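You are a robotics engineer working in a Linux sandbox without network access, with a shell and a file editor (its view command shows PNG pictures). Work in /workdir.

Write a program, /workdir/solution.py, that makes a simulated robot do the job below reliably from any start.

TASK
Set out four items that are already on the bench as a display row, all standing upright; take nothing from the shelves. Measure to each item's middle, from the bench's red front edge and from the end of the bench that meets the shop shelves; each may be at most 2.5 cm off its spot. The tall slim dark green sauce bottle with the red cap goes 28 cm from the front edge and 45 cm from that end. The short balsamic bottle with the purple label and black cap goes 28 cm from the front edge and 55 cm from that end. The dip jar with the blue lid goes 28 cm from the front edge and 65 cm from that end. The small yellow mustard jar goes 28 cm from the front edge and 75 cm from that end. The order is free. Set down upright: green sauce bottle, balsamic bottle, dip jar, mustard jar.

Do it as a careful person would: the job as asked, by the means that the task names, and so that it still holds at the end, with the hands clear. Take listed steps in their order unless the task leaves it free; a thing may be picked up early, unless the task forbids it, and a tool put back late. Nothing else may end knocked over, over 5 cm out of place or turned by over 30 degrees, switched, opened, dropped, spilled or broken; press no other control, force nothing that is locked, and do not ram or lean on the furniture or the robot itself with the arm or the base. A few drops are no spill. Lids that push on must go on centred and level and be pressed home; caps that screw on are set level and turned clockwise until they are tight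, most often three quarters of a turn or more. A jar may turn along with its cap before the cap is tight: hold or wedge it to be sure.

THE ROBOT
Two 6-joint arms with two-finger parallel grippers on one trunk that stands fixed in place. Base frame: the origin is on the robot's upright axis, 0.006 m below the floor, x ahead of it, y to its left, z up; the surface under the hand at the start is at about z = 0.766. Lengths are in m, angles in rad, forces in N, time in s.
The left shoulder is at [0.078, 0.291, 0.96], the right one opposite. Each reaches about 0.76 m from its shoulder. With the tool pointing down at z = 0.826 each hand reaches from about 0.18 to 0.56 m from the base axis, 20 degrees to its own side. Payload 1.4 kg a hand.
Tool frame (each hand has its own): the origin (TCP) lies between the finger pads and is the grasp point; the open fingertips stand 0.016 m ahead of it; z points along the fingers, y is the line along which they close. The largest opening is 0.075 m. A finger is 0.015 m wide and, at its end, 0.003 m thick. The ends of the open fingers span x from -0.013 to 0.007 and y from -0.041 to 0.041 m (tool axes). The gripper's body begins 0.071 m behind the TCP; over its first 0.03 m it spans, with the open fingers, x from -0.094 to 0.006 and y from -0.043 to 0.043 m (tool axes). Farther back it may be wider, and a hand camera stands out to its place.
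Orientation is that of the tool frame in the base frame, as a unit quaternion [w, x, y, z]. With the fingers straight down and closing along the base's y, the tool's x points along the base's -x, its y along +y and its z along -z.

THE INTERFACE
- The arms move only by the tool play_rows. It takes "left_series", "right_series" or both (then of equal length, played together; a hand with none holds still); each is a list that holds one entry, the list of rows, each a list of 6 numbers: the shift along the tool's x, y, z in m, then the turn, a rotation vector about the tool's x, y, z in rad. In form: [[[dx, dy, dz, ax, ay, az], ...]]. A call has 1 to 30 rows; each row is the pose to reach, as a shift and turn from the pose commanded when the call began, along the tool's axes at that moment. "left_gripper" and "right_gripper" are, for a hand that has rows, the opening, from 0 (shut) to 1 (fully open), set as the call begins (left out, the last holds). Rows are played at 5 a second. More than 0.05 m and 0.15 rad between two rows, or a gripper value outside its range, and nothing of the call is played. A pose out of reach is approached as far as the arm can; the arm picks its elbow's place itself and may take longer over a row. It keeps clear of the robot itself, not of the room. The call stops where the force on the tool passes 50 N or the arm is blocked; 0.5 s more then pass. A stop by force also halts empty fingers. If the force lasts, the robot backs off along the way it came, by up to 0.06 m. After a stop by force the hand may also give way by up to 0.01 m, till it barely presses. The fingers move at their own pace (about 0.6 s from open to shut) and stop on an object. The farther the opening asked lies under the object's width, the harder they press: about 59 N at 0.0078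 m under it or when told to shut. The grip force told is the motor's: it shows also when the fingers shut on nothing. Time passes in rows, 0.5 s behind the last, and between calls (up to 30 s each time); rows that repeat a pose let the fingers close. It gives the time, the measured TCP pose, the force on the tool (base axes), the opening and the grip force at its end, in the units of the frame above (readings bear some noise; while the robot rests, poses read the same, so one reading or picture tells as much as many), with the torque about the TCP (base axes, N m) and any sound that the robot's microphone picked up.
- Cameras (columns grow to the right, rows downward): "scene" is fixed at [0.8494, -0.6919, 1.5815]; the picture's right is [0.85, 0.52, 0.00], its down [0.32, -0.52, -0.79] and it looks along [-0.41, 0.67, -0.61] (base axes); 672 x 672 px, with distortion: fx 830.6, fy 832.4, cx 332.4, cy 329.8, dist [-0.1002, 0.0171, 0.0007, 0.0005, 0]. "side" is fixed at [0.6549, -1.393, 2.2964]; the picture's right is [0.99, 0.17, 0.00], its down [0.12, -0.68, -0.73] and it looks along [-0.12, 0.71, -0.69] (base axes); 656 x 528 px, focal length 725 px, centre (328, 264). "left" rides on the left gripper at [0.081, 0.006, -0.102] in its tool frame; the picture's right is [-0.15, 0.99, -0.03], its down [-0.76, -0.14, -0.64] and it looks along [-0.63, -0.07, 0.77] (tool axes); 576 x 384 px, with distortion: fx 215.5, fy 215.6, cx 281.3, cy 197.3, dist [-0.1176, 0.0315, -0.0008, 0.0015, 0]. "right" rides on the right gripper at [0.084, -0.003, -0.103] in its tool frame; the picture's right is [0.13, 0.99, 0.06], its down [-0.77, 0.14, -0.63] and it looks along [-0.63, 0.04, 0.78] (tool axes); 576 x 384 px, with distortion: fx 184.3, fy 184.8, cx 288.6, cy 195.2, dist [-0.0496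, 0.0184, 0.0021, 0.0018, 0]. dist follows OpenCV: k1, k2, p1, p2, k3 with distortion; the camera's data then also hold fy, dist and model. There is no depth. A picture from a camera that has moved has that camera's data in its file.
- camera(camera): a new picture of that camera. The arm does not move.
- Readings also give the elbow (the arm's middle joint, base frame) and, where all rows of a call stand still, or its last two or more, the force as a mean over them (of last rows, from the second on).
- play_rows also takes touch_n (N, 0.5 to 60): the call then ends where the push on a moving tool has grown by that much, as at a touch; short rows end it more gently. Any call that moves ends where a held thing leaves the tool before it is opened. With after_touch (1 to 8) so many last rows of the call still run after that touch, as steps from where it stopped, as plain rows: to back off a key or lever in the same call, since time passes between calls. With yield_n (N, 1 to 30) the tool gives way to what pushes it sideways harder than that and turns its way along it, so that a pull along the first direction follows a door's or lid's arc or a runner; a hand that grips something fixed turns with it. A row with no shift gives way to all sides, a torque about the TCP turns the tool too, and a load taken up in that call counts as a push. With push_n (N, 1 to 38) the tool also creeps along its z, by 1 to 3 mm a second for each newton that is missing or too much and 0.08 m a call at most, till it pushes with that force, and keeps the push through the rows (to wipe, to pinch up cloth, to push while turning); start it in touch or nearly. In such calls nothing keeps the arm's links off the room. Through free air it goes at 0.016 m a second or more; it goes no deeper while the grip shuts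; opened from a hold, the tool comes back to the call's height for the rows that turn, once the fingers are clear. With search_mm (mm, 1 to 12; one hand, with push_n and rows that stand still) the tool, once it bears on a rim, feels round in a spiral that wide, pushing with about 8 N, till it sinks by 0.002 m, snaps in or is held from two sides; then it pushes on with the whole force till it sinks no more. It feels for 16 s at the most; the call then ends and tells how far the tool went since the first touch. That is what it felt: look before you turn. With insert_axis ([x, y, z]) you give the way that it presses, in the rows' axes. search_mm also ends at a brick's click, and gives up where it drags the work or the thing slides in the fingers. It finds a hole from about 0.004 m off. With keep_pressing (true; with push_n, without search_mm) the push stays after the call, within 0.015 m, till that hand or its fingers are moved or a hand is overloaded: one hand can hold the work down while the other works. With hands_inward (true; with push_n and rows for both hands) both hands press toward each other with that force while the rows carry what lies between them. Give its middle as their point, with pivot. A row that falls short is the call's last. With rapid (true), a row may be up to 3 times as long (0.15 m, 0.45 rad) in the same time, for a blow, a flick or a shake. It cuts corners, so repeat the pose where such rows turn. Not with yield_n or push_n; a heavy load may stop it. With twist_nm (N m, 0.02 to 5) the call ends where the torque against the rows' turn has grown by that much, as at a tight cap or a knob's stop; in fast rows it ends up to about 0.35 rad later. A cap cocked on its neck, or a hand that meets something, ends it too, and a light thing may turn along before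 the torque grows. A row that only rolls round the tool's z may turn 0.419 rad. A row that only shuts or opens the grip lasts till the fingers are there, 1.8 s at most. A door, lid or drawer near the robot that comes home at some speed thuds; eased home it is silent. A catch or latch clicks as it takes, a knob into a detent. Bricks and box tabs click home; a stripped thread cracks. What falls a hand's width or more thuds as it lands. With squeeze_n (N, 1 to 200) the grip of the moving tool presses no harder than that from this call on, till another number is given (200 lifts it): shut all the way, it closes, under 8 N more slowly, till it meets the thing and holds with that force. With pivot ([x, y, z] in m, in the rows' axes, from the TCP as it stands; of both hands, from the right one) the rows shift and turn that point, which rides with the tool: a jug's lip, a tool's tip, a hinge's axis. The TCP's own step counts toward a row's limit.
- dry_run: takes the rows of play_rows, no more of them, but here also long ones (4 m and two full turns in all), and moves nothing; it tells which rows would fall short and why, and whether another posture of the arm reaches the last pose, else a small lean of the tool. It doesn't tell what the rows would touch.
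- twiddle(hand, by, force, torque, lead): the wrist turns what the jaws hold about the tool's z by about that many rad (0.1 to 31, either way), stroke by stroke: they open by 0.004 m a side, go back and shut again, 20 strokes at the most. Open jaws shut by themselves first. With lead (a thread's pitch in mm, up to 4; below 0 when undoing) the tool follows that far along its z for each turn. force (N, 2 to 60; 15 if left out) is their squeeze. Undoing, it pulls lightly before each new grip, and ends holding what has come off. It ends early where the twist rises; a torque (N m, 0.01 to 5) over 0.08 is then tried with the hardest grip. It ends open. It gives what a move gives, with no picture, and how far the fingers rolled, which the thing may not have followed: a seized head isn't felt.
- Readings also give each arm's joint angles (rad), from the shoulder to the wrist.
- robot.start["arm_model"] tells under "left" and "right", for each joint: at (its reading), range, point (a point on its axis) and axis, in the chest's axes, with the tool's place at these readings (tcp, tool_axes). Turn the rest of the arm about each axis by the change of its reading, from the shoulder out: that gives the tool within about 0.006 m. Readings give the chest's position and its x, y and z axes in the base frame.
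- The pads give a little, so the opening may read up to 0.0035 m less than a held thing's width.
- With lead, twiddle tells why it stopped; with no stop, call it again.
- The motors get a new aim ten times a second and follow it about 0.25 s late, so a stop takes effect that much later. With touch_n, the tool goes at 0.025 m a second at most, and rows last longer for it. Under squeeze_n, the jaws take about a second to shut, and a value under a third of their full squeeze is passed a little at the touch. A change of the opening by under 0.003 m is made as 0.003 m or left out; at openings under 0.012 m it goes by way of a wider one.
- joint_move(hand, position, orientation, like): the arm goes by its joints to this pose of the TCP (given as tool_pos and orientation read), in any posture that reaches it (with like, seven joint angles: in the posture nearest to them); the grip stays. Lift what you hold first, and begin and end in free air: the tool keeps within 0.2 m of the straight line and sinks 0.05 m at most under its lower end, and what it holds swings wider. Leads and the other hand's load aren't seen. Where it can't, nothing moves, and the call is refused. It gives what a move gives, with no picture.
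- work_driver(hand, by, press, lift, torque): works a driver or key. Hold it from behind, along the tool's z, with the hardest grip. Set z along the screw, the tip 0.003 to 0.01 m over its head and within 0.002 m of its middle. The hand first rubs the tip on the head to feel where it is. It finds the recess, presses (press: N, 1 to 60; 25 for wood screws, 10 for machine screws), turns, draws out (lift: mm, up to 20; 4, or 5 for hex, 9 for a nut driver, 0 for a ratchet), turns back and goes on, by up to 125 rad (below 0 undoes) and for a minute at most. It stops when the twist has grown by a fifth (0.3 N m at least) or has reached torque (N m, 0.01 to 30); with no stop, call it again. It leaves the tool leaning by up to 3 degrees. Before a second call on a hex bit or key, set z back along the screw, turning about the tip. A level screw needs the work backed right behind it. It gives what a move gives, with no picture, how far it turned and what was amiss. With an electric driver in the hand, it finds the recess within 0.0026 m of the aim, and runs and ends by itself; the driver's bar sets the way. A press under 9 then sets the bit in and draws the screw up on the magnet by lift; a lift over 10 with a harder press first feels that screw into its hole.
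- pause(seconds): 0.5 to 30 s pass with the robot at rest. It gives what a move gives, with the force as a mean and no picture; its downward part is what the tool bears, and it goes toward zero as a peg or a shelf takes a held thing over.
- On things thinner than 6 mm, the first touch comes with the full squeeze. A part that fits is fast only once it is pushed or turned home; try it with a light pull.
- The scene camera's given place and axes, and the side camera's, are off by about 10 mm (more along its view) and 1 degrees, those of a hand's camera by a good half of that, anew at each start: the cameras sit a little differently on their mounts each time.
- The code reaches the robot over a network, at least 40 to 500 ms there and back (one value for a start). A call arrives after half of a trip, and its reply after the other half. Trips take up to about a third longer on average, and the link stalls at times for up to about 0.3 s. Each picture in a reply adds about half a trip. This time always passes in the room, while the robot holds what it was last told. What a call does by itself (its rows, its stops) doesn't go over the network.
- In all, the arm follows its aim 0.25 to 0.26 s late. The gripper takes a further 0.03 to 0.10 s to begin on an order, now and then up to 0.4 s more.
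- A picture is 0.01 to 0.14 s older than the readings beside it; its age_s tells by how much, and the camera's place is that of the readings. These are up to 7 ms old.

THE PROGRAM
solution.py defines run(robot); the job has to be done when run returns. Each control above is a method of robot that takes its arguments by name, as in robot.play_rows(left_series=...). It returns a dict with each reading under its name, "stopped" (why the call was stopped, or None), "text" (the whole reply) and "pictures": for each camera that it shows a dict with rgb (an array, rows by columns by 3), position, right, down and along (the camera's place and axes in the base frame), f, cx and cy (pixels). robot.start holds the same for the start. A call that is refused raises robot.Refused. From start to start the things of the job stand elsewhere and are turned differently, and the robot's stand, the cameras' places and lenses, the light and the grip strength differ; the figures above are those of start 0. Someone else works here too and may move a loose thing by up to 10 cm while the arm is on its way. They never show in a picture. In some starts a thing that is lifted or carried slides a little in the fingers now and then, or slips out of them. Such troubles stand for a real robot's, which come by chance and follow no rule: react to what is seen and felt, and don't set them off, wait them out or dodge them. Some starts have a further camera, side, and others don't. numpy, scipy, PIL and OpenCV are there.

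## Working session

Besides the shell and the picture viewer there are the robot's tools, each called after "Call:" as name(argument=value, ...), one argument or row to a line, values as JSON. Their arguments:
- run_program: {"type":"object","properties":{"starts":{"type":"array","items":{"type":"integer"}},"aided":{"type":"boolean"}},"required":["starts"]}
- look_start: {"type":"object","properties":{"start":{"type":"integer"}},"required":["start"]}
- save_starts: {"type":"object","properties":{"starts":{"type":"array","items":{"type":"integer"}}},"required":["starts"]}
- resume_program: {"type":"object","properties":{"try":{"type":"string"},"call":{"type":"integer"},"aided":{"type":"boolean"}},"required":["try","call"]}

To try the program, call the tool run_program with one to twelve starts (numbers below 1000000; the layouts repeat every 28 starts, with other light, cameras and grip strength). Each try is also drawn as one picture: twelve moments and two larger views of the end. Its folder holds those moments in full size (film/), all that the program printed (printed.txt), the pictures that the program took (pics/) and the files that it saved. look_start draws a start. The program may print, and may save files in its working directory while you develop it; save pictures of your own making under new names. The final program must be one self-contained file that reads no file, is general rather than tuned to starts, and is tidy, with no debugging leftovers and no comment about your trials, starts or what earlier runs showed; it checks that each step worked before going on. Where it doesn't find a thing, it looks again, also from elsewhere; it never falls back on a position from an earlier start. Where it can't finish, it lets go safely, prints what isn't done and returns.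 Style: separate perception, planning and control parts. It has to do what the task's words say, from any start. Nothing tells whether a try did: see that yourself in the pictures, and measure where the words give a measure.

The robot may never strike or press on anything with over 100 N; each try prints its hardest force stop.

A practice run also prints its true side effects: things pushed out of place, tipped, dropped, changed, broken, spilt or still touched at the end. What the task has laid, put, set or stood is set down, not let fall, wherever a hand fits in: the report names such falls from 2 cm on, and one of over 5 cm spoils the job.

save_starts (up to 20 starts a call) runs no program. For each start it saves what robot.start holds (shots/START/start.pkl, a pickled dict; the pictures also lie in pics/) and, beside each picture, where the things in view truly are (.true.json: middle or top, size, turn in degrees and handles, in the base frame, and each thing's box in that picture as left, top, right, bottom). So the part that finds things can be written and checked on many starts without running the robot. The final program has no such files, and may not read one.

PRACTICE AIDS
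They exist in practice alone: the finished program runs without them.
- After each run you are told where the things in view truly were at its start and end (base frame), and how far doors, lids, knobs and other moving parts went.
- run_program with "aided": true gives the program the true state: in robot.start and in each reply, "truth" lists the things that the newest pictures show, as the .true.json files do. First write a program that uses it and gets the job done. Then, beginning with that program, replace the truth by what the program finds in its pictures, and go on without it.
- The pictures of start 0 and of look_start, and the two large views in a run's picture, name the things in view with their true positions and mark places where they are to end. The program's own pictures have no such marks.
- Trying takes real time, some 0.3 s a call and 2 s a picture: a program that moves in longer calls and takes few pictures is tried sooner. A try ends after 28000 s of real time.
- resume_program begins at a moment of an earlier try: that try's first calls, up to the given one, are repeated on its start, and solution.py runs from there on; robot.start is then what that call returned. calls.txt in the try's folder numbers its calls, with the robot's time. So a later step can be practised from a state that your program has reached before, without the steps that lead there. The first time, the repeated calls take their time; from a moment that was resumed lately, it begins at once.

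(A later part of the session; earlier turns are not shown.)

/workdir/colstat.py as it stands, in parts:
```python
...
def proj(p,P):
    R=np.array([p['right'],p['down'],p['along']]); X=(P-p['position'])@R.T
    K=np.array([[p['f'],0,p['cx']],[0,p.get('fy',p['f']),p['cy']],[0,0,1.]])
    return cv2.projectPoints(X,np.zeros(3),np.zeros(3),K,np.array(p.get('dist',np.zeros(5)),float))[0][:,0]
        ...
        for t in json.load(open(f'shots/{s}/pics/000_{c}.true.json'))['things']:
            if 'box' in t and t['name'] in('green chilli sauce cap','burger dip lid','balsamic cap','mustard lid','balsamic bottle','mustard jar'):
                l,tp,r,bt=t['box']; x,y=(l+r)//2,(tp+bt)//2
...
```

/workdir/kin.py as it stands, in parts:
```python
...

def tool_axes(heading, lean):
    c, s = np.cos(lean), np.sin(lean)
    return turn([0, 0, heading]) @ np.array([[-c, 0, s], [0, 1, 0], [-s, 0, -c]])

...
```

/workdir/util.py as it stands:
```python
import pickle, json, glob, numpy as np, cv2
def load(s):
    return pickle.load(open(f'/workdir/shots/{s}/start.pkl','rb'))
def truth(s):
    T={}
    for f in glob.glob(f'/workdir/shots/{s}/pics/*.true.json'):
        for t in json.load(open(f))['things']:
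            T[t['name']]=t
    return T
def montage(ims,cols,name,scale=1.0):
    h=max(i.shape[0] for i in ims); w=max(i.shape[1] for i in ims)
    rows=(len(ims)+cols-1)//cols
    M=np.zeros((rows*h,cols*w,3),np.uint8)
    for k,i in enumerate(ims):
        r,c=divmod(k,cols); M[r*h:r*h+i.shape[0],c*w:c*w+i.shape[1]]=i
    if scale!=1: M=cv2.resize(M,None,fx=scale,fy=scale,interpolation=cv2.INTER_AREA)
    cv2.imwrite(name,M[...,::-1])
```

View /workdir/pics/a.png

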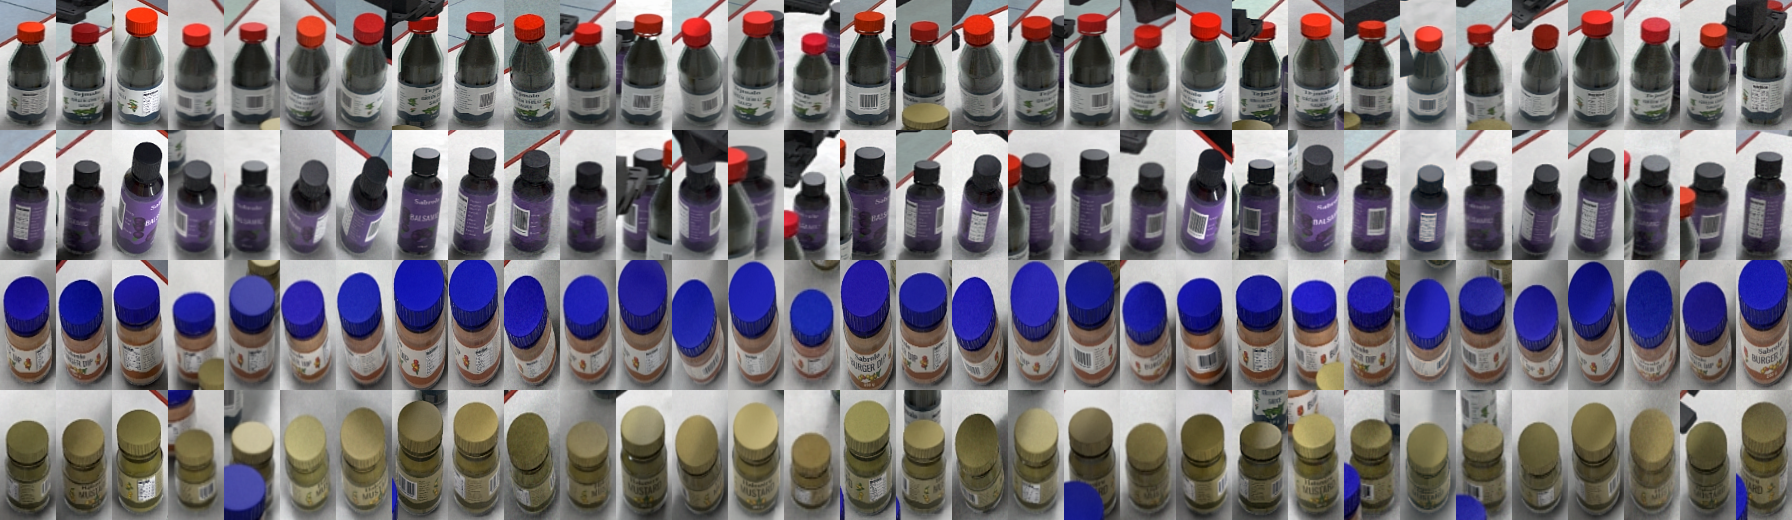

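```bash
mkdir -p /workdir/src; cd /workdir; cat > src/a_models.py <<'E'
"""Sets out two bottles and two jars as a display row on the bench.

Models      shapes of the items, the bench and the arms
Perception  finds bench and items and corrects the cameras' poses
Planning    chooses order, hand, grip and ways that keep clear of all else
Control     moves the arms and checks each step
"""
import itertools
from dataclasses import dataclass, field

import cv2
import numpy as np
from scipy.ndimage import map_coordinates
from scipy.spatial.transform import Rotation

# ============================================================================
# Models
# ============================================================================

UP = np.array([0.0, 0.0, 1.0])
HANDS = ("left", "right")
FULL_OPENING = 0.075
ROUGH_BENCH_HEIGHT = 0.76


def unit(v):
    return v / (np.linalg.norm(v, axis=-1, keepdims=True) + 1e-12)


def length(v):
    return np.linalg.norm(v, axis=-1)


def turn(rotation_vector):
    return Rotation.from_rotvec(rotation_vector).as_matrix()


def turn_vector(matrix):
    return Rotation.from_matrix(matrix).as_rotvec()


def level(angle):
    """The level unit vector(s) at this angle from the base's x."""
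    return np.stack([np.cos(angle), np.sin(angle), np.zeros_like(angle)], -1)


def pose(axes, position):
    """4 x 4 pose(s) from axes (as columns) and position."""
    position = np.asarray(position, float)
    out = np.zeros(np.broadcast_shapes(axes.shape[:-2], position.shape[:-1]) + (4, 4))
    out[..., :3, :3], out[..., :3, 3], out[..., 3, 3] = axes, position, 1.0
    return out


def carry_points(poses, points):
    """Points given in a frame, expressed in the base frame for each of its poses."""
    return points @ np.swapaxes(poses[..., :3, :3], -1, -2) + poses[..., None, :3, 3]


def tool_pose(position, heading, lean):
    """Fingers closing level and leaning from straight down toward a heading."""
    heading, lean = np.broadcast_arrays(np.asarray(heading, float), np.asarray(lean, float))
    z = level(heading) * np.sin(lean)[..., None] - UP * np.cos(lean)[..., None]
    y = level(heading + np.pi / 2)
    return pose(np.stack([np.cross(y, z), y, z], -1), position)


def grid(*axes):
    return np.stack(np.meshgrid(*axes, indexing="ij"), -1).reshape(-1, len(axes))


def around(reach, step):
    count = int(round(reach / step))
    return np.arange(-count, count + 1) * step


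@dataclass(frozen=True)
class Item:
    """A body of revolution; heights count from its foot."""
    name: str
    spot: tuple          # from the front edge, from the end at the shelves
    profile: tuple       # (height, radius) from foot to top
    bands: tuple         # (from height, to height, colour); the last one is the cap
    grip_heights: tuple  # the preferred one first

    @property
    def height(self):
        return self.profile[-1][0]

    @property
    def radius(self):
        return max(radius for _, radius in self.profile)

    def radius_at(self, height):
        return np.interp(height, *np.transpose(self.profile))

    def distance(self, points):
        """Distance to the surface of points given from the foot; negative inside."""
        side = np.hypot(points[..., 0], points[..., 1]) - self.radius_at(points[..., 2])
        over = points[..., 2] - self.height
        return np.where(over > 0, np.hypot(np.maximum(side, 0), over), np.maximum(side, over))


ITEMS = (
    Item("green sauce bottle", (0.28, 0.45),
         ((0.002, 0.022), (0.012, 0.0235), (0.085, 0.0235), (0.125, 0.0225), (0.172, 0.011),
          (0.1779, 0.011), (0.178, 0.0145), (0.197, 0.0145)),
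         ((0.03, 0.075, "pale"), (0.09, 0.15, "dark"), (0.18, 0.197, "red")), (0.14,)),
    Item("balsamic bottle", (0.28, 0.55),
         ((0.002, 0.021), (0.008, 0.022), (0.095, 0.022), (0.11, 0.012),
          (0.1139, 0.012), (0.114, 0.0145), (0.136, 0.0145)),
         ((0.012, 0.085, "purple"), (0.098, 0.136, "dark")), (0.08,)),
    Item("dip jar", (0.28, 0.65),
         ((0.002, 0.029), (0.01, 0.032), (0.07, 0.032), (0.08, 0.028),
          (0.0849, 0.028), (0.085, 0.031), (0.103, 0.031)),
         ((0.008, 0.072, "peach"), (0.087, 0.103, "blue")), (0.06,)),
    Item("mustard jar", (0.28, 0.75),
         ((0.002, 0.024), (0.01, 0.027), (0.056, 0.027), (0.067, 0.022),
          (0.0729, 0.022), (0.073, 0.025), (0.086, 0.025)),
         ((0.008, 0.058, "yellow"), (0.075, 0.086, "yellow")), (0.05,)),
)


@dataclass
class Bench:
    """The top's front corner at the shelves, and the heading from the front edge inward."""
    corner: np.ndarray
    heading: float

    def point(self, from_front, from_end):
        return (self.corner + np.multiply.outer(from_front, level(self.heading))
                + np.multiply.outer(from_end, level(self.heading - np.pi / 2)))

    def measures(self, points):
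        """Distances from the front edge and from the end."""
        return (points - self.corner) @ level(self.heading - np.array([0, np.pi / 2])).T


def block(near, far, spacing=0.012):
    """Points on the faces of a tapered box; each end is (z, x from, x to, y from, y to)."""
    near, far = np.array(near, float), np.array(far, float)
    sizes = [abs(far[0] - near[0])] + [max(abs(e[k + 1] - e[k]) for e in (near, far)) for k in (1, 3)]
    shares = grid(*[np.linspace(0, 1, int(size / spacing) + 2) for size in sizes])
    shares = shares[((shares == 0) | (shares == 1)).any(1)]
    z, x0, x1, y0, y1 = (near + shares[:, :1] * (far - near)).T
    return np.stack([x0 + shares[:, 1] * (x1 - x0), y0 + shares[:, 2] * (y1 - y0), z], -1)


def hand_shape(opening, camera):
    """The convex parts of a hand in its tool frame; the camera and its stalk come last."""
    gap = opening / 2
    finger = [block((0.016, -0.004, 0.004, gap, gap + 0.003), (-0.03, -0.034, 0.004, gap, gap + 0.012)),
              block((-0.03, -0.034, 0.004, gap, gap + 0.012), (-0.062, -0.05, 0.006, gap, gap + 0.018))]
    x, y, z = camera
    return finger + [part * [1, -1, 1] for part in finger] + [
        block((-0.056, -0.094, 0.006, -0.05, 0.05), (-0.09, -0.094, 0.006, -0.05, 0.05), 0.017),
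        block((-0.09, -0.076, -0.012, -0.032, 0.032), (-0.2, -0.076, -0.012, -0.032, 0.032), 0.025),
        block((z, -0.012, x, y - 0.006, y + 0.006), (z - 0.035, -0.012, x, y - 0.006, y + 0.006), 0.02),
        block((z + 0.008, x - 0.012, x + 0.026, y - 0.014, y + 0.014),
              (z - 0.028, x - 0.012, x + 0.026, y - 0.014, y + 0.014), 0.02)]


class ArmModel:
    """Closed-form postures of an arm: a turning base, three parallel joints and a wrist."""

    LINK_RADIUS = 0.045

    def __init__(self, start, hand):
        model = start["arm_model"][hand]
        chest = pose(np.transpose(start["chest axes"]), start["chest position"])
        points = carry_points(chest, np.array(model["point"]))
        axes = np.array(model["axis"]) @ chest[:3, :3].T
        tool = chest @ pose(np.transpose(model["tool_axes"]), model["tcp"])
        wrist = points[6] + axes[6] * (axes[6] @ (points[5] - points[6]))
        self.base = np.append(points[0, :2], points[1, 2])
        self.shoulder_offset = length(points[1] - self.base)
        self.wrist_in_tool = (wrist - tool[:3, 3]) @ tool[:3, :3]
        links = np.diff([points[1], points[3], points[4], wrist], axis=0)
        self.links = length(links)
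        outward = unit((points[4] - self.base) * [1, 1, 0])
        pitches = np.arctan2(-links[:, 2], links @ outward)
        self.zeros = np.array(model["at"])[[1, 3, 4]] - np.diff(pitches, prepend=0)
        self.ranges = np.array(model["range"])[[1, 3, 4]]

    def heading_to(self, point):
        return np.arctan2(point[..., 1] - self.base[1], point[..., 0] - self.base[0])

    def posture(self, tools):
        """For tool poses: shoulder, elbow, forearm's end, wrist and wrist motor; and the
        angle left to the nearest joint limit, which is negative out of reach."""
        upper, fore, last = self.links
        wrist = tools[..., :3, :3] @ self.wrist_in_tool + tools[..., :3, 3]
        outward = level(self.heading_to(wrist))
        across = np.cross(UP, outward)
        sideways = np.sum(tools[..., :3, 2] * across, -1)
        pointing = unit(tools[..., :3, 2] - sideways[..., None] * across)
        shoulder = self.base + self.shoulder_offset * outward
        end = wrist - last * pointing
        span = length(end - shoulder)
        slope = np.arctan2(shoulder[..., 2] - end[..., 2], np.sum((end - shoulder) * outward, -1))
        first = slope - np.arccos(np.clip((upper**2 + span**2 - fore**2) / (2 * upper * span), -1, 1))
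        bend = np.arccos(np.clip((span**2 - upper**2 - fore**2) / (2 * upper * fore), -1, 1))
        third = np.arctan2(-pointing[..., 2], np.sum(pointing * outward, -1))
        angles = np.stack([first, bend, third - first - bend], -1) + self.zeros
        roll = np.arccos(np.clip(np.sum(tools[..., :3, 1] * across, -1), -1, 1))
        slack = np.minimum(angles - self.ranges[:, 0], self.ranges[:, 1] - angles).min(-1)
        slack = np.min([slack, bend - 0.35, 1.2 - np.abs(np.arcsin(sideways)), 1.5 - roll], 0)
        elbow = shoulder + upper * (np.cos(first)[..., None] * outward - np.sin(first)[..., None] * UP)
        motor = wrist + 0.06 * np.cross(pointing, across)
        return np.stack([shoulder, elbow, end, wrist, motor], -2), slack
E
cat > src/b_perception.py <<'E'


# ============================================================================
# Perception
# ============================================================================

def ramp(values, zero_at, one_at):
    return np.clip((values - zero_at) / (one_at - zero_at), 0, 1)


def colour_maps(balanced):
    """How well each pixel of a picture, scaled so that the bench is 1, fits each colour."""
    r, g, b = np.moveaxis(np.log(balanced + 0.03), -1, 0)
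    rg, bg, light = r - g, b - g, balanced.mean(-1)
    tint = np.hypot(rg, bg)
    return {
        "red": ramp(np.minimum(rg, rg - bg), 0.55, 0.9),
        "reddish": ramp(np.minimum(rg, rg - bg), 0.08, 0.4),
        "blue": ramp(np.minimum(bg, bg - rg), 0.6, 1.0),
        "yellow": ramp(bg, -0.1, -0.25) * ramp(rg, 0.28, 0.18) * ramp(rg, -0.12, -0.04) * ramp(bg, -1.3, -1.0),
        "purple": ramp(bg, 0.12, 0.25) * ramp(bg, 0.95, 0.75) * ramp(rg, 0.0, 0.08) * ramp(bg - rg, 0.0, 0.08),
        "peach": ramp(rg, 0.04, 0.15) * ramp(rg, 0.95, 0.75) * ramp(bg, 0.04, -0.04),
        "dark": ramp(light, 0.55, 0.35) * ramp(tint, 0.4, 0.25),
        "pale": ramp(light, 0.22, 0.4) * ramp(tint, 0.25, 0.12),
        "bench": ramp(light, 0.5, 0.7) * ramp(tint, 0.14, 0.07),
    }


class View:
    """One picture and its camera. `shift` corrects the camera's given pose: a turn about
    `pivot` and a move, expected to be as large as `spread`."""

    def __init__(self, picture, pivot=None, mount_error=0.0):
        self.rgb = picture["rgb"].astype(np.float32)
        self.size = np.array(self.rgb.shape[1::-1])
        self.focal = np.array([picture["f"], picture.get("fy", picture["f"])])
        self.centre = np.array([picture["cx"], picture["cy"]])
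        self.lens = np.array(picture.get("dist", np.zeros(5)), float)
        axes = np.transpose([picture["right"], picture["down"], picture["along"]])
        self.given = pose(turn(turn_vector(axes)), picture["position"] + mount_error)
        self.pivot = self.given[:3, 3] if pivot is None else pivot
        self.spread = np.repeat([0.015, 0.01] if pivot is None else [0.05, 0.005], 3)
        self.shift = np.zeros(6)
        self.robot_depth = np.full(self.rgb.shape[:2], np.inf, np.float32)
        self.colours, self.tones = {}, None
        squares = np.linspace(0, 2.4, 100) ** 2
        bent = np.sqrt(squares) * np.polyval([*self.lens[[4, 1, 0]], 1], squares)
        self.widest = squares[np.argmax(np.append(np.diff(bent), -1) < 0)]

    def camera(self, shift=None):
        shift = self.shift if shift is None else shift
        rotation = cv2.Rodrigues(shift[:3])[0]
        return (rotation @ self.given[:3, :3],
                self.pivot + rotation @ (self.given[:3, 3] - self.pivot) + shift[3:])

    @property
    def eye(self):
        return self.camera()[1]

    def project(self, points, shift=None):
        """Pixels of points; far outside the picture for those that the lens can't see."""
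        axes, eye = self.camera(shift)
        local = (points - eye) @ axes
        depth = np.maximum(local[..., 2], 1e-4)
        x, y = local[..., 0] / depth, local[..., 1] / depth
        square = x * x + y * y
        k1, k2, p1, p2, k3 = self.lens
        radial = 1 + square * (k1 + square * (k2 + square * k3))
        bent = np.stack([x * radial + 2 * p1 * x * y + p2 * (square + 2 * x * x),
                         y * radial + 2 * p2 * x * y + p1 * (square + 2 * y * y)], -1)
        return np.where((square < self.widest)[..., None], bent * self.focal + self.centre, -1e4)

    def lookup(self, points):
        """Array indices of points, and whether each is in the picture and not behind the robot."""
        pixels = np.rint(self.project(points)).astype(int)
        kept = np.clip(pixels, 3, self.size - 4)
        index = (kept[..., 1], kept[..., 0])
        return index, (pixels == kept).all(-1) & (length(points - self.eye) < self.robot_depth[index])

    def colour_at(self, colour, points):
        index, seen = self.lookup(points)
        return self.colours[colour][index] * seen, seen

    def cover(self, parts):
        """Notes what the convex parts of the robot hide."""
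        for part in sorted(parts, key=lambda points: -length(points.mean(0) - self.eye)):
            pixels = self.project(part)
            pixels = pixels[pixels[:, 0] > -1e4]
            if len(pixels) > 2:
                hull = cv2.convexHull(np.rint(pixels).astype(np.int32))
                cv2.fillConvexPoly(self.robot_depth, hull, float(length(part.mean(0) - self.eye)))

    def balance(self, bench_points):
        """Takes the bench's top as white and sorts the pixels by colour."""
        smooth = cv2.GaussianBlur(self.rgb, (0, 0), 1.0)
        index, seen = self.lookup(bench_points)
        samples = smooth[index][seen] if seen.sum() > 20 else smooth.reshape(-1, 3)
        light = samples.sum(1)
        white = np.maximum(np.median(samples[light >= np.percentile(light, 60)], 0), 1)
        self.colours = colour_maps(smooth / white)
        self.tones = np.sqrt(cv2.GaussianBlur(self.rgb, (0, 0), 0.7) / white)

    def edges_near(self, points, outside, reach):
        """Seeks the picture's edge across each point of an outline, within `reach` pixels.
        Gives which points have one, its pixel, and the direction across it."""
        pixels = self.project(points)
        along = unit(self.project(points + 1e-4 * outside) - pixels)
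        across = along[:, ::-1] * [1, -1]
        steps = around(reach + 1, 0.5)
        spots = (pixels[:, None, None] + steps[:, None, None] * across[:, None, None]
                 + around(1, 1)[:, None] * along[:, None, None])
        tones = np.stack([map_coordinates(self.tones[..., k], [spots[..., 1], spots[..., 0]],
                                          order=1, mode="nearest").mean(-1) for k in range(3)], -1)
        slope = length(tones[:, 2:] - tones[:, :-2])
        before, middle, after = slope[:, :-2], slope[:, 1:-1], slope[:, 2:]
        peaks = middle * (middle >= before) * (middle > after)
        best = (np.arange(len(points)), np.argmax(peaks / (1 + (steps[2:-2] / reach) ** 2), 1))
        curve = np.minimum(before[best] - 2 * middle[best] + after[best], -1e-9)
        offset = steps[2:-2][best[1]] + 0.25 * (before[best] - after[best]) / curve
        found = (peaks[best] > 0.018) & self.lookup(points)[1]
        return found, (pixels + offset[:, None] * across)[found], across[found]


def hidden_by(item, foot, points, eye, margin):
    """Whether the sight line to each point passes through an item grown by `margin`."""
    ray = unit(eye - points)
    nearest = np.sum((foot - points)[..., :2] * ray[..., :2], -1) / (1.001 - ray[..., 2] ** 2)
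    lower = np.minimum(nearest, (foot[2] + item.height - 0.003 - points[..., 2]) / np.maximum(ray[..., 2], 1e-3))
    hidden = np.zeros(points.shape[:-1], bool)
    for run in (nearest, lower):
        hidden |= (run > 0.004) & (item.distance(points + run[..., None] * ray - foot) < margin)
    return hidden


def outline(item, eye):
    """Points of an item's outline as seen from `eye` (both from its foot), and their tangents."""
    profile = np.array(item.profile)
    distance, facing = np.hypot(*eye[:2]), np.arctan2(eye[1], eye[0])
    rise, flare = np.diff(profile, axis=0).T
    limit = (profile[:-1, 1] + flare / rise * (eye[2] - profile[:-1, 0])) / distance
    points, tangents = [], []
    for k in np.flatnonzero((np.abs(limit) < 1) & (rise > 0.005)):
        count = int(rise[k] / 0.005) + 1
        shares = (np.arange(count)[:, None] + 0.5) / count
        for side in level(facing + np.array([1, -1]) * np.arccos(limit[k])):
            run = side * flare[k] + UP * rise[k]
            points.append(side * profile[k, 1] + UP * profile[k, 0] + shares * run)
            tangents.append(np.tile(unit(run), (count, 1)))
    limit = np.concatenate([[2], limit, [-2 if eye[2] > item.height else 2]])
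    for k in (0, len(profile) - 2, len(profile) - 1):
        angles = np.arange(0, 2 * np.pi, 0.005 / profile[k, 1])
        angles = facing + angles[(np.cos(angles) > limit[k]) != (np.cos(angles) > limit[k + 1])]
        points.append(level(angles) * profile[k, 1] + UP * profile[k, 0])
        tangents.append(level(angles + np.pi / 2))
    points, tangents = np.concatenate(points), np.concatenate(tangents)
    sight = points[:, None] + unit(eye - points)[:, None] * np.arange(0.004, 0.12, 0.004)[:, None]
    free = item.distance(sight).min(1) > -0.0005
    return points[free], tangents[free]


def likeness(view, item, feet, others):
    """For each place of the foot: how well the picture shows the item's coloured bands there
    and not beside them (0 to 1), and the share of the item that is in sight."""
    toward = unit((view.eye - feet) * [1, 1, 0])
    frames = pose(np.stack([toward, np.cross(UP, toward), np.broadcast_to(UP, toward.shape)], -1), feet)

    def share(colour, local):
        points = carry_points(frames, local)
        fit, seen = view.colour_at(colour, points)
        for other, foot in others.items():
            seen = seen & ~hidden_by(other, foot, points, view.eye, 0.002)
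        return (fit * seen).sum(1) / np.maximum(seen.sum(1), 1), seen.mean(1)

    logs, sights = [], []
    for low, high, colour in item.bands:
        heights, angles = grid(np.linspace(low, high, 6)[1:-1], np.radians([-55, -25, 0, 25, 55])).T
        on = level(angles) * item.radius_at(heights)[:, None] + UP * heights[:, None]
        heights, angles = grid(np.linspace(low, high, 4), np.radians([-90, 90])).T
        beside = level(angles) * (item.radius_at(heights)[:, None] + 0.007) + UP * heights[:, None]
        if high == item.height:
            rim = item.radius_at(high)
            if view.eye[2] > feet[0, 2] + high + 0.03:
                on = np.vstack([on, level(np.arange(12) * np.pi / 6) * 0.7 * rim + UP * high])
            beside = np.vstack([beside, level(np.radians([120, 150, 180, 210, 240])) * (rim + 0.005)
                                + UP * (high + 0.006)])
        inside, sight = share(colour, on)
        contrast = inside if colour == "pale" else inside * (1 - 0.8 * share(colour, beside)[0])
        logs.append(np.log(contrast + 0.02))
        sights.append(sight)
    weights = ramp(np.array(sights), 0.1, 0.5)
    unknown = np.log(0.2)
    return np.exp(np.mean(weights * logs + (1 - weights) * unknown, 0)), np.mean(sights, 0)


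def find_item(view, item, feet, others):
    """The best of the given places for an item's foot, refined, and its likeness."""
    best = feet[np.argmax(likeness(view, item, feet, others)[0])]
    feet = best + grid(around(0.01, 0.002), around(0.01, 0.002), [0])
    scores, _ = likeness(view, item, feet, others)
    top = scores >= 0.97 * scores.max()
    return feet[top].mean(0), scores.max()


def find_edge(view, middle, heading, half, reach, swing, beyond):
    """Seeks a straight border of the bench's top within `reach` of `middle` and `swing` of the
    inward `heading`. `beyond` names its colour, if it has one. Gives points on it, or None."""
    width = 2.5 * length(middle - view.eye) / view.focal[0]
    offsets, headings = grid(around(reach, 0.003), heading + around(swing, 0.012)).T
    inward = level(headings)[:, None]
    points = (middle + offsets[:, None, None] * inward
              + np.linspace(-half, half, 40)[:, None] * level(headings + np.pi / 2)[:, None])
    inner = np.minimum(view.colour_at("bench", points + 1.5 * width * inward)[0],
                       view.colour_at("bench", points + 0.025 * inward)[0])
    if beyond:
        support = inner * view.colour_at(beyond, points - 0.6 * width * inward)[0]
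    else:
        index, seen = view.lookup(points - width * inward)
        drop = length(view.tones[view.lookup(points + width * inward)[0]] - view.tones[index])
        support = inner * seen * ramp(drop, 0.05, 0.2) * view.colour_at("bench", points + 0.08 * inward)[0]
    best = np.argmax(support.sum(1))
    good = support[best] > 0.4
    return points[best][good] if good.sum() >= 10 else None
E
cat > build.sh <<'E'
cd /workdir; cat src/[a-d]_*.py > sol.py
E
sh build.sh; cat > t1.py <<'E'
from util import *; from sol import *; import time, sys
np.set_printoptions(precision=3,suppress=True,linewidth=200)
NAMES=['green chilli sauce bottle','balsamic bottle','burger dip jar','mustard jar']
def rp(r,h):
    w,x,y,z=r[h+'_orientation']; return pose(Rotation.from_quat([x,y,z,w]).as_matrix(),r[h+'_tool_pos'])
def mkviews(d):
    V={}
    for c,p in d['pictures'].items():
        v=View(p,rp(d,c)[:3,3] if c in HANDS else None)
        parts=[]
        for h in HANDS:
            sh=hand_shape(d[h+'_gripper_width'],(0.082,0,-0.102))
            parts+=[carry_points(rp(d,h),q) for q in (sh[:-2] if h==c else sh)]
        v.cover(parts); v.parts=parts
        v.balance(grid(np.arange(.3,.58,.02),np.arange(-.3,.5,.02),[0.76])); V[c]=v
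    return V
if __name__=='__main__':
  ims=[]
  for s in range(32):
    d=load(s);T=truth(s); t=time.time()
    if s==0:
        for h in HANDS:
            m=ArmModel(d,h); print(m.posture(rp(d,h)),d[h+'_elbow'],m.zeros,m.links,m.wrist_in_tool)
    out=''
    for c,v in mkviews(d).items():
        im=v.rgb.astype(np.uint8).copy()
        out+=' | '+c[:2]
        for it,n in zip(ITEMS,NAMES):
            f,sc=find_item(v,it,grid(np.arange(.2,.7,.01),np.arange(-.45,.55,.01),[.76]),{})
            out+=' %.2f/%-3d'%(sc,1000*length(f[:2]-T[n]['centre'][:2]))
            for u in v.project(outline(it,v.eye-f)[0]+f): cv2.circle(im,tuple(np.rint(u).astype(int)),1,(0,255,0),-1)
        fr=find_edge(v,np.array([.25,.1,.76]),0,.45,.12,.25,'reddish')
        en=find_edge(v,np.array([.42,.65,.76]),-np.pi/2,.17,.2,.3,None)
        for e in (fr,en):
            out+=' %2d'%(0 if e is None else len(e))
            if e is not None:
                for u in v.project(e): cv2.circle(im,tuple(np.rint(u).astype(int)),2,(255,255,0),-1)
        cs,_=cv2.findContours(np.isfinite(v.robot_depth).astype(np.uint8),cv2.RETR_LIST,cv2.CHAIN_APPROX_NONE); cv2.drawContours(im,cs,-1,(0,255,255),1)
        ims.append(im)
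    print(s,out,'%.1fs'%(time.time()-t))
  montage(ims[8:20],4,'pics/a.png',0.7)
E
python3 t1.py
```

```text
(array([[0.078, 0.291, 0.96 ],
       [0.117, 0.27 , 1.22 ],
       [0.341, 0.154, 1.214],
       [0.341, 0.154, 1.14 ],
       [0.394, 0.126, 1.14 ]]), np.float64(0.2275470973652418)) [0.1168, 0.2711, 1.2199] [ 1.571  0.241 -0.24 ] [0.264 0.252 0.074] [-0.044 -0.    -0.166]
(array([[ 0.077, -0.289,  0.96 ],
       [ 0.145, -0.247,  1.211],
       [ 0.358, -0.112,  1.214],
       [ 0.358, -0.112,  1.14 ],
       [ 0.409, -0.08 ,  1.14 ]]), np.float64(0.1968974193634776)) [0.1448, -0.2471, 1.2119] [ 1.571  0.24  -0.24 ] [0.264 0.252 0.074] [-0.044  0.    -0.166]
0  | sc 0.99/27  0.72/29  0.77/24  0.85/37  32 30 | ri 0.95/18  0.78/15  0.68/22  0.93/28  30  0 | le 0.54/449 0.43/23  0.68/15  0.89/5   36 18 | si 0.85/10  0.41/14  0.71/13  0.81/25  16 28 1.6s
1  | sc 1.01/34  0.85/33  0.76/30  0.95/32  35 35 | ri 0.90/0   0.36/271 0.73/12  0.85/20  27  0 | le 0.97/8   0.78/11  0.67/19  0.83/25  33 17 | si 0.84/14  0.63/17  0.67/24  0.84/38  18  0 1.4s
2  | sc 0.94/24  0.93/25  0.68/51  0.85/50  22  0 | ri 0.88/24  0.71/31  0.71/15  0.91/9   24 17 | le 0.97/15  0.60/14  0.67/20  0.90/21  34 18 | si 0.94/13  0.49/4   0.73/16  0.96/11  25 32 1.4s
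3  | sc 0.98/27  0.71/16  0.72/56  0.84/60  37  0 | ri 0.96/7   0.64/62  0.69/19  0.95/15  16  0 | le 0.91/9   0.79/7   0.33/29  0.79/26  24 28 | si 0.96/8   0.78/13  0.73/9   0.89/21  28 24 1.4s
4  | sc 0.85/33  0.80/42  0.60/21  0.38/25  31 35 | ri 0.59/439 0.82/39  0.66/14  0.85/9   37 11 | le 0.89/26  0.36/327 0.59/42  0.46/29  38 21 | si 0.95/2   0.64/2   0.66/11  0.89/20  37  0 1.5s
5  | sc 0.94/16  0.73/15  0.69/30  0.94/21  32  0 | ri 0.93/18  0.76/13  0.52/16  0.90/23  27  0 | le 0.81/38  0.70/34  0.56/89  0.45/46  31 24 | si 0.93/6   0.51/17  0.72/12  0.88/27  24  0 1.4s
6  | sc 0.91/13  0.79/13  0.69/7   0.95/11  22  0 | ri 0.78/18  0.86/36  0.58/30  0.92/8   31 25 | le 0.94/11  0.41/6   0.73/35  0.26/557 34 40 | si 0.59/17  0.69/11  0.68/14  0.89/32  23 40 1.4s
7  | sc 0.94/29  0.91/36  0.75/22  0.89/29  22 35 | ri 0.93/3   0.92/12  0.71/4   0.89/19  31  0 | le 0.71/19  0.61/14  0.60/29  0.85/8   40 27 | si 0.97/4   0.78/3   0.81/8   0.92/4   27  0 1.4s
8  | sc 1.02/25  0.79/26  0.78/11  0.89/22  29 28 | ri 0.85/23  0.73/36  0.80/14  0.93/20  40 11 | le 0.81/14  0.68/27  0.66/15  0.84/20  33 30 | si 0.95/14  0.81/15  0.68/15  0.86/35  29  0 1.4s
9  | sc 1.00/8   0.75/16  0.79/3   0.91/18  33 19 | ri 0.94/16  0.76/28  0.69/21  0.90/38  30  0 | le 0.87/10  0.70/22  0.70/27  0.87/25  35 17 | si 0.96/6   0.73/8   0.69/13  0.85/27  29 29 1.4s
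10  | sc 0.98/19  0.84/21  0.78/15  0.97/16  34 38 | ri 0.91/7   0.88/18  0.71/12  0.90/28  30  0 | le 0.57/57  0.83/18  0.22/237 0.37/81  25 20 | si 0.97/4   0.72/6   0.68/10  0.88/11  30  0 1.4s
11  | sc 0.90/31  0.40/62  0.73/16  0.92/23  13 29 | ri 0.93/11  0.71/13  0.68/5   0.92/17  12  0 | le 0.51/9   0.54/17  0.55/87  0.73/36  10  0 | si 0.90/10  0.35/297 0.66/20  0.81/14  20 32 1.4s
12  | sc 0.95/28  0.71/37  0.71/21  0.89/26  17 25 | ri 0.97/63  0.83/96  0.81/19  0.88/54  32  0 | le 0.91/13  0.26/8   0.82/22  0.92/29  33 36 | si 0.82/44  0.70/57  0.66/48  0.91/70  17 36 1.4s
13  | sc 0.90/15  0.24/10  0.74/19  0.92/19  31 39 | ri 0.59/320 0.82/23  0.56/51  0.90/48  38 10 | le 0.94/11  0.70/8   0.73/36  0.72/35  40 20 | si 0.85/7   0.71/8   0.69/9   0.79/28  21  0 1.4s
14  | sc 0.85/22  0.70/24  0.76/21  0.89/33  20 32 | ri 1.01/57  1.02/85  0.81/35  0.60/26  32  0 | le 0.86/3   0.80/10  0.76/8   0.93/9   31 39 | si 0.94/12  0.80/12  0.69/11  0.90/25  33  0 1.4s
15  | sc 0.97/31  0.75/45  0.70/15  0.85/11  24 39 | ri 0.73/33  0.70/43  0.64/10  0.79/5   33  0 | le 0.56/19  0.69/12  0.66/37  0.84/34  28 26 | si 0.92/13  0.84/12  0.67/25  0.85/40  35 40 1.5s
16  | sc 0.69/14  0.72/29  0.77/7   0.89/5   28 39 | ri 0.68/14  0.57/65  0.66/21  0.43/43  40 19 | le 0.89/5   0.52/8   0.65/12  0.47/510 25  0 | si 0.86/7   0.75/8   0.70/16  0.91/27  28  0 1.5s
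17  | sc 0.89/13  0.69/16  0.75/2   0.90/11  12  0 | ri 0.93/7   0.88/19  0.71/2   0.89/18   0  0 | le 0.88/3   0.63/12  0.71/9   0.30/472  0 30 | si 0.69/11  0.49/17  0.66/15  0.84/8   19  0 1.5s
18  | sc 0.92/2   0.68/0   0.73/15  0.88/30  28 35 | ri 0.98/32  0.68/52  0.50/5   0.96/12  29  0 | le 0.71/24  0.86/14  0.76/115 1.02/59  37 25 | si 0.89/19  0.73/14  0.72/24  0.84/41  29 37 1.5s
19  | sc 1.02/31  0.80/18  0.73/31  0.78/46  28 35 | ri 1.01/48  0.29/285 0.65/12  0.93/37  33  0 | le 0.76/8   0.76/14  0.70/25  0.87/39  31 32 | si 0.76/20  0.77/12  0.78/10  0.83/30  28  0 1.5s
20  | sc 0.95/17  0.73/28  0.72/5   0.87/13  27 33 | ri 0.96/8   0.35/34  0.56/14  0.90/17  36 17 | le 0.77/12  0.57/24  0.66/31  0.88/10  33 24 | si 0.57/16  0.90/10  0.73/21  0.85/33  30  0 1.5s
21  | sc 0.92/15  0.81/10  0.73/17  0.85/27  24  0 | ri 0.99/31  0.78/62  0.76/19  0.94/24  28  0 | le 0.56/31  0.75/21  0.70/44  0.83/21  32 12 | si 0.94/18  0.45/18  0.72/21  0.71/32  22 33 1.5s
22  | sc 0.77/32  0.70/16  0.74/21  0.84/29  27 24 | ri 0.83/14  0.31/666 0.68/6   0.82/8   31 18 | le 0.92/2   0.64/3   0.70/18  0.90/13  28 12 | si 0.69/17  0.87/19  0.71/31  0.95/18  20  0 1.5s
23  | sc 0.88/19  0.89/20  0.66/21  0.95/23  31  0 | ri 0.96/13  0.69/20  0.74/7   0.90/23  40 29 | le 0.85/23  0.82/34  0.26/291 0.83/34  21 12 | si 0.91/9   0.71/4   0.66/29  0.87/34  36 31 1.5s
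24  | sc 0.98/50  0.81/45  0.77/42  0.80/62  31 31 | ri 0.93/5   0.76/1   0.68/17  0.92/20  31  0 | le 0.94/22  0.37/15  0.80/39  0.46/33   0 36 | si 0.94/9   0.74/11  0.71/14  0.91/25  36  0 1.5s
25  | sc 0.84/26  0.56/31  0.65/13  0.84/15  14 26 | ri 0.92/14  0.58/15  0.73/23  0.92/13  29 10 | le 0.74/7   0.94/1   0.78/38  0.90/42  38 34 | si 0.93/13  0.77/13  0.76/11  0.91/15  36  0 1.5s
26  | sc 0.98/24  0.81/20  0.75/28  0.82/42  33 37 | ri 1.01/37  0.96/45  0.72/24  0.39/43  31  0 | le 0.92/9   0.89/2   0.76/40  0.88/30  34 24 | si 0.56/16  0.81/6   0.71/26  0.91/10  15  0 1.4s
27  | sc 0.89/9   0.77/2   0.70/14  0.86/29  30 31 | ri 0.85/20  0.73/16  0.61/4   0.81/7   32  0 | le 0.93/22  0.39/19  0.73/20  0.90/36  33 27 | si 0.90/13  0.75/11  0.65/3   0.90/8   20  0 1.4s
28  | sc 0.99/23  0.68/15  0.78/24  0.89/31  29 29 | ri 0.98/27  0.78/36  0.77/15  0.68/14  28  0 | le 0.59/13  0.38/18  0.67/6   0.92/4   37 25 | si 0.97/5   0.81/7   0.67/26  0.88/33  25  0 1.4s
29  | sc 0.87/25  0.68/20  0.71/27  0.88/43  21 37 | ri 0.68/28  0.33/666 0.76/6   0.90/11  26  0 | le 0.87/6   0.70/12  0.66/25  0.83/26  40 40 | si 0.85/14  0.78/19  0.79/10  0.96/12  27 37 1.5s
30  | sc 0.87/14  0.43/21  0.72/13  0.88/13  32 37 | ri 0.92/5   0.73/17  0.71/16  0.93/10  31 14 | le 0.91/12  0.47/8   0.65/7   0.90/11  32  0 | si 0.92/6   0.87/6   0.66/29  0.88/30  29  0 1.4s
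31  | sc 0.59/7   0.74/31  0.76/6   0.85/12  24 36 | ri 0.82/20  0.40/669 0.65/16  0.90/23  13  0 | le 0.79/12  0.68/22  0.67/18  0.85/23  32 37 | si 0.93/31  0.75/25  0.69/38  0.79/34  24  0 1.5s
```

View /workdir/pics/a.png

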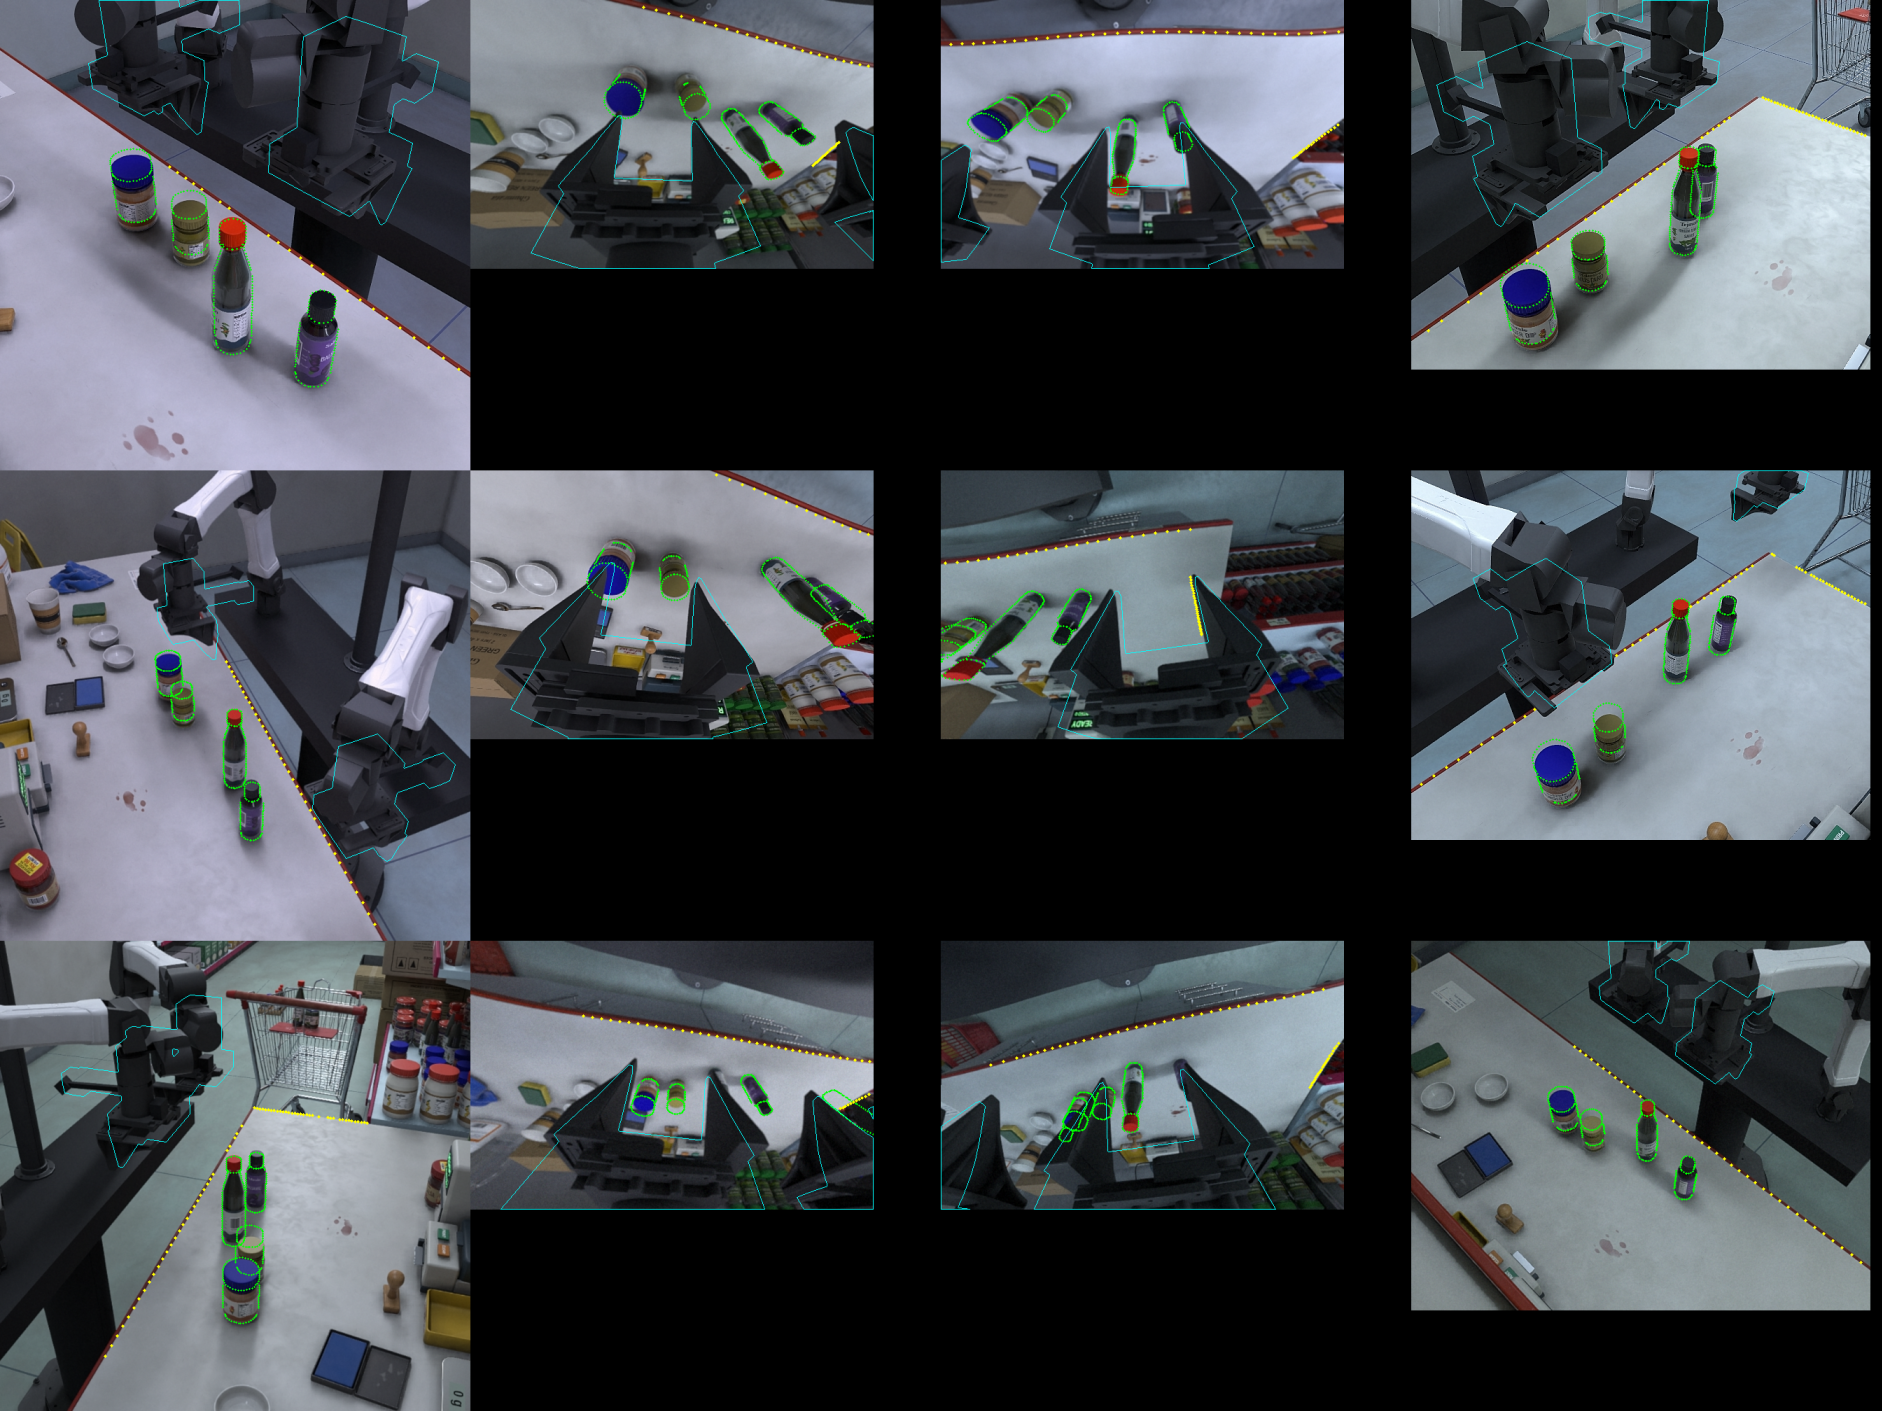

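```bash
cd /workdir; cat > t2.py <<'E'
from t1 import *
# rectify all hand pictures to a nominal camera, then take the median: finger shape
ims=[]
for s,h in ((2,'left'),(9,'left'),(3,'right'),(11,'right')):
    d=load(s); p=d['pictures'][h]; im=((p['rgb']/255.)**0.5*255).astype(np.uint8)
    im=cv2.resize(im,None,fx=2,fy=2,interpolation=cv2.INTER_CUBIC)
    v=View(p); T=rp(d,h)
    for sg in (1,-1):
        for q in ([0,.039,.016],[0,.0375,0],[-.013,.0375,0],[.007,.0375,0],[.006,.0375,-.06],[.006,.06,-.06],[-.05,.0375,-.06],[-.094,.0375,-.071]):
            u=v.project(carry_points(T,np.array([q])*[1,sg,1]))[0]*2+.5
            cv2.circle(im,tuple(np.rint(u).astype(int)),2,(0,255,0),-1)
    ims.append(im[260:,130:1030]); print((p['position']-T[:3,3])@T[:3,:3])
montage(ims,2,'pics/a.png')
E
python3 t2.py
```

```text
[ 0.086  0.003 -0.101]
[ 0.081  0.005 -0.101]
[ 0.078 -0.012 -0.101]
[ 0.079 -0.003 -0.104]
```

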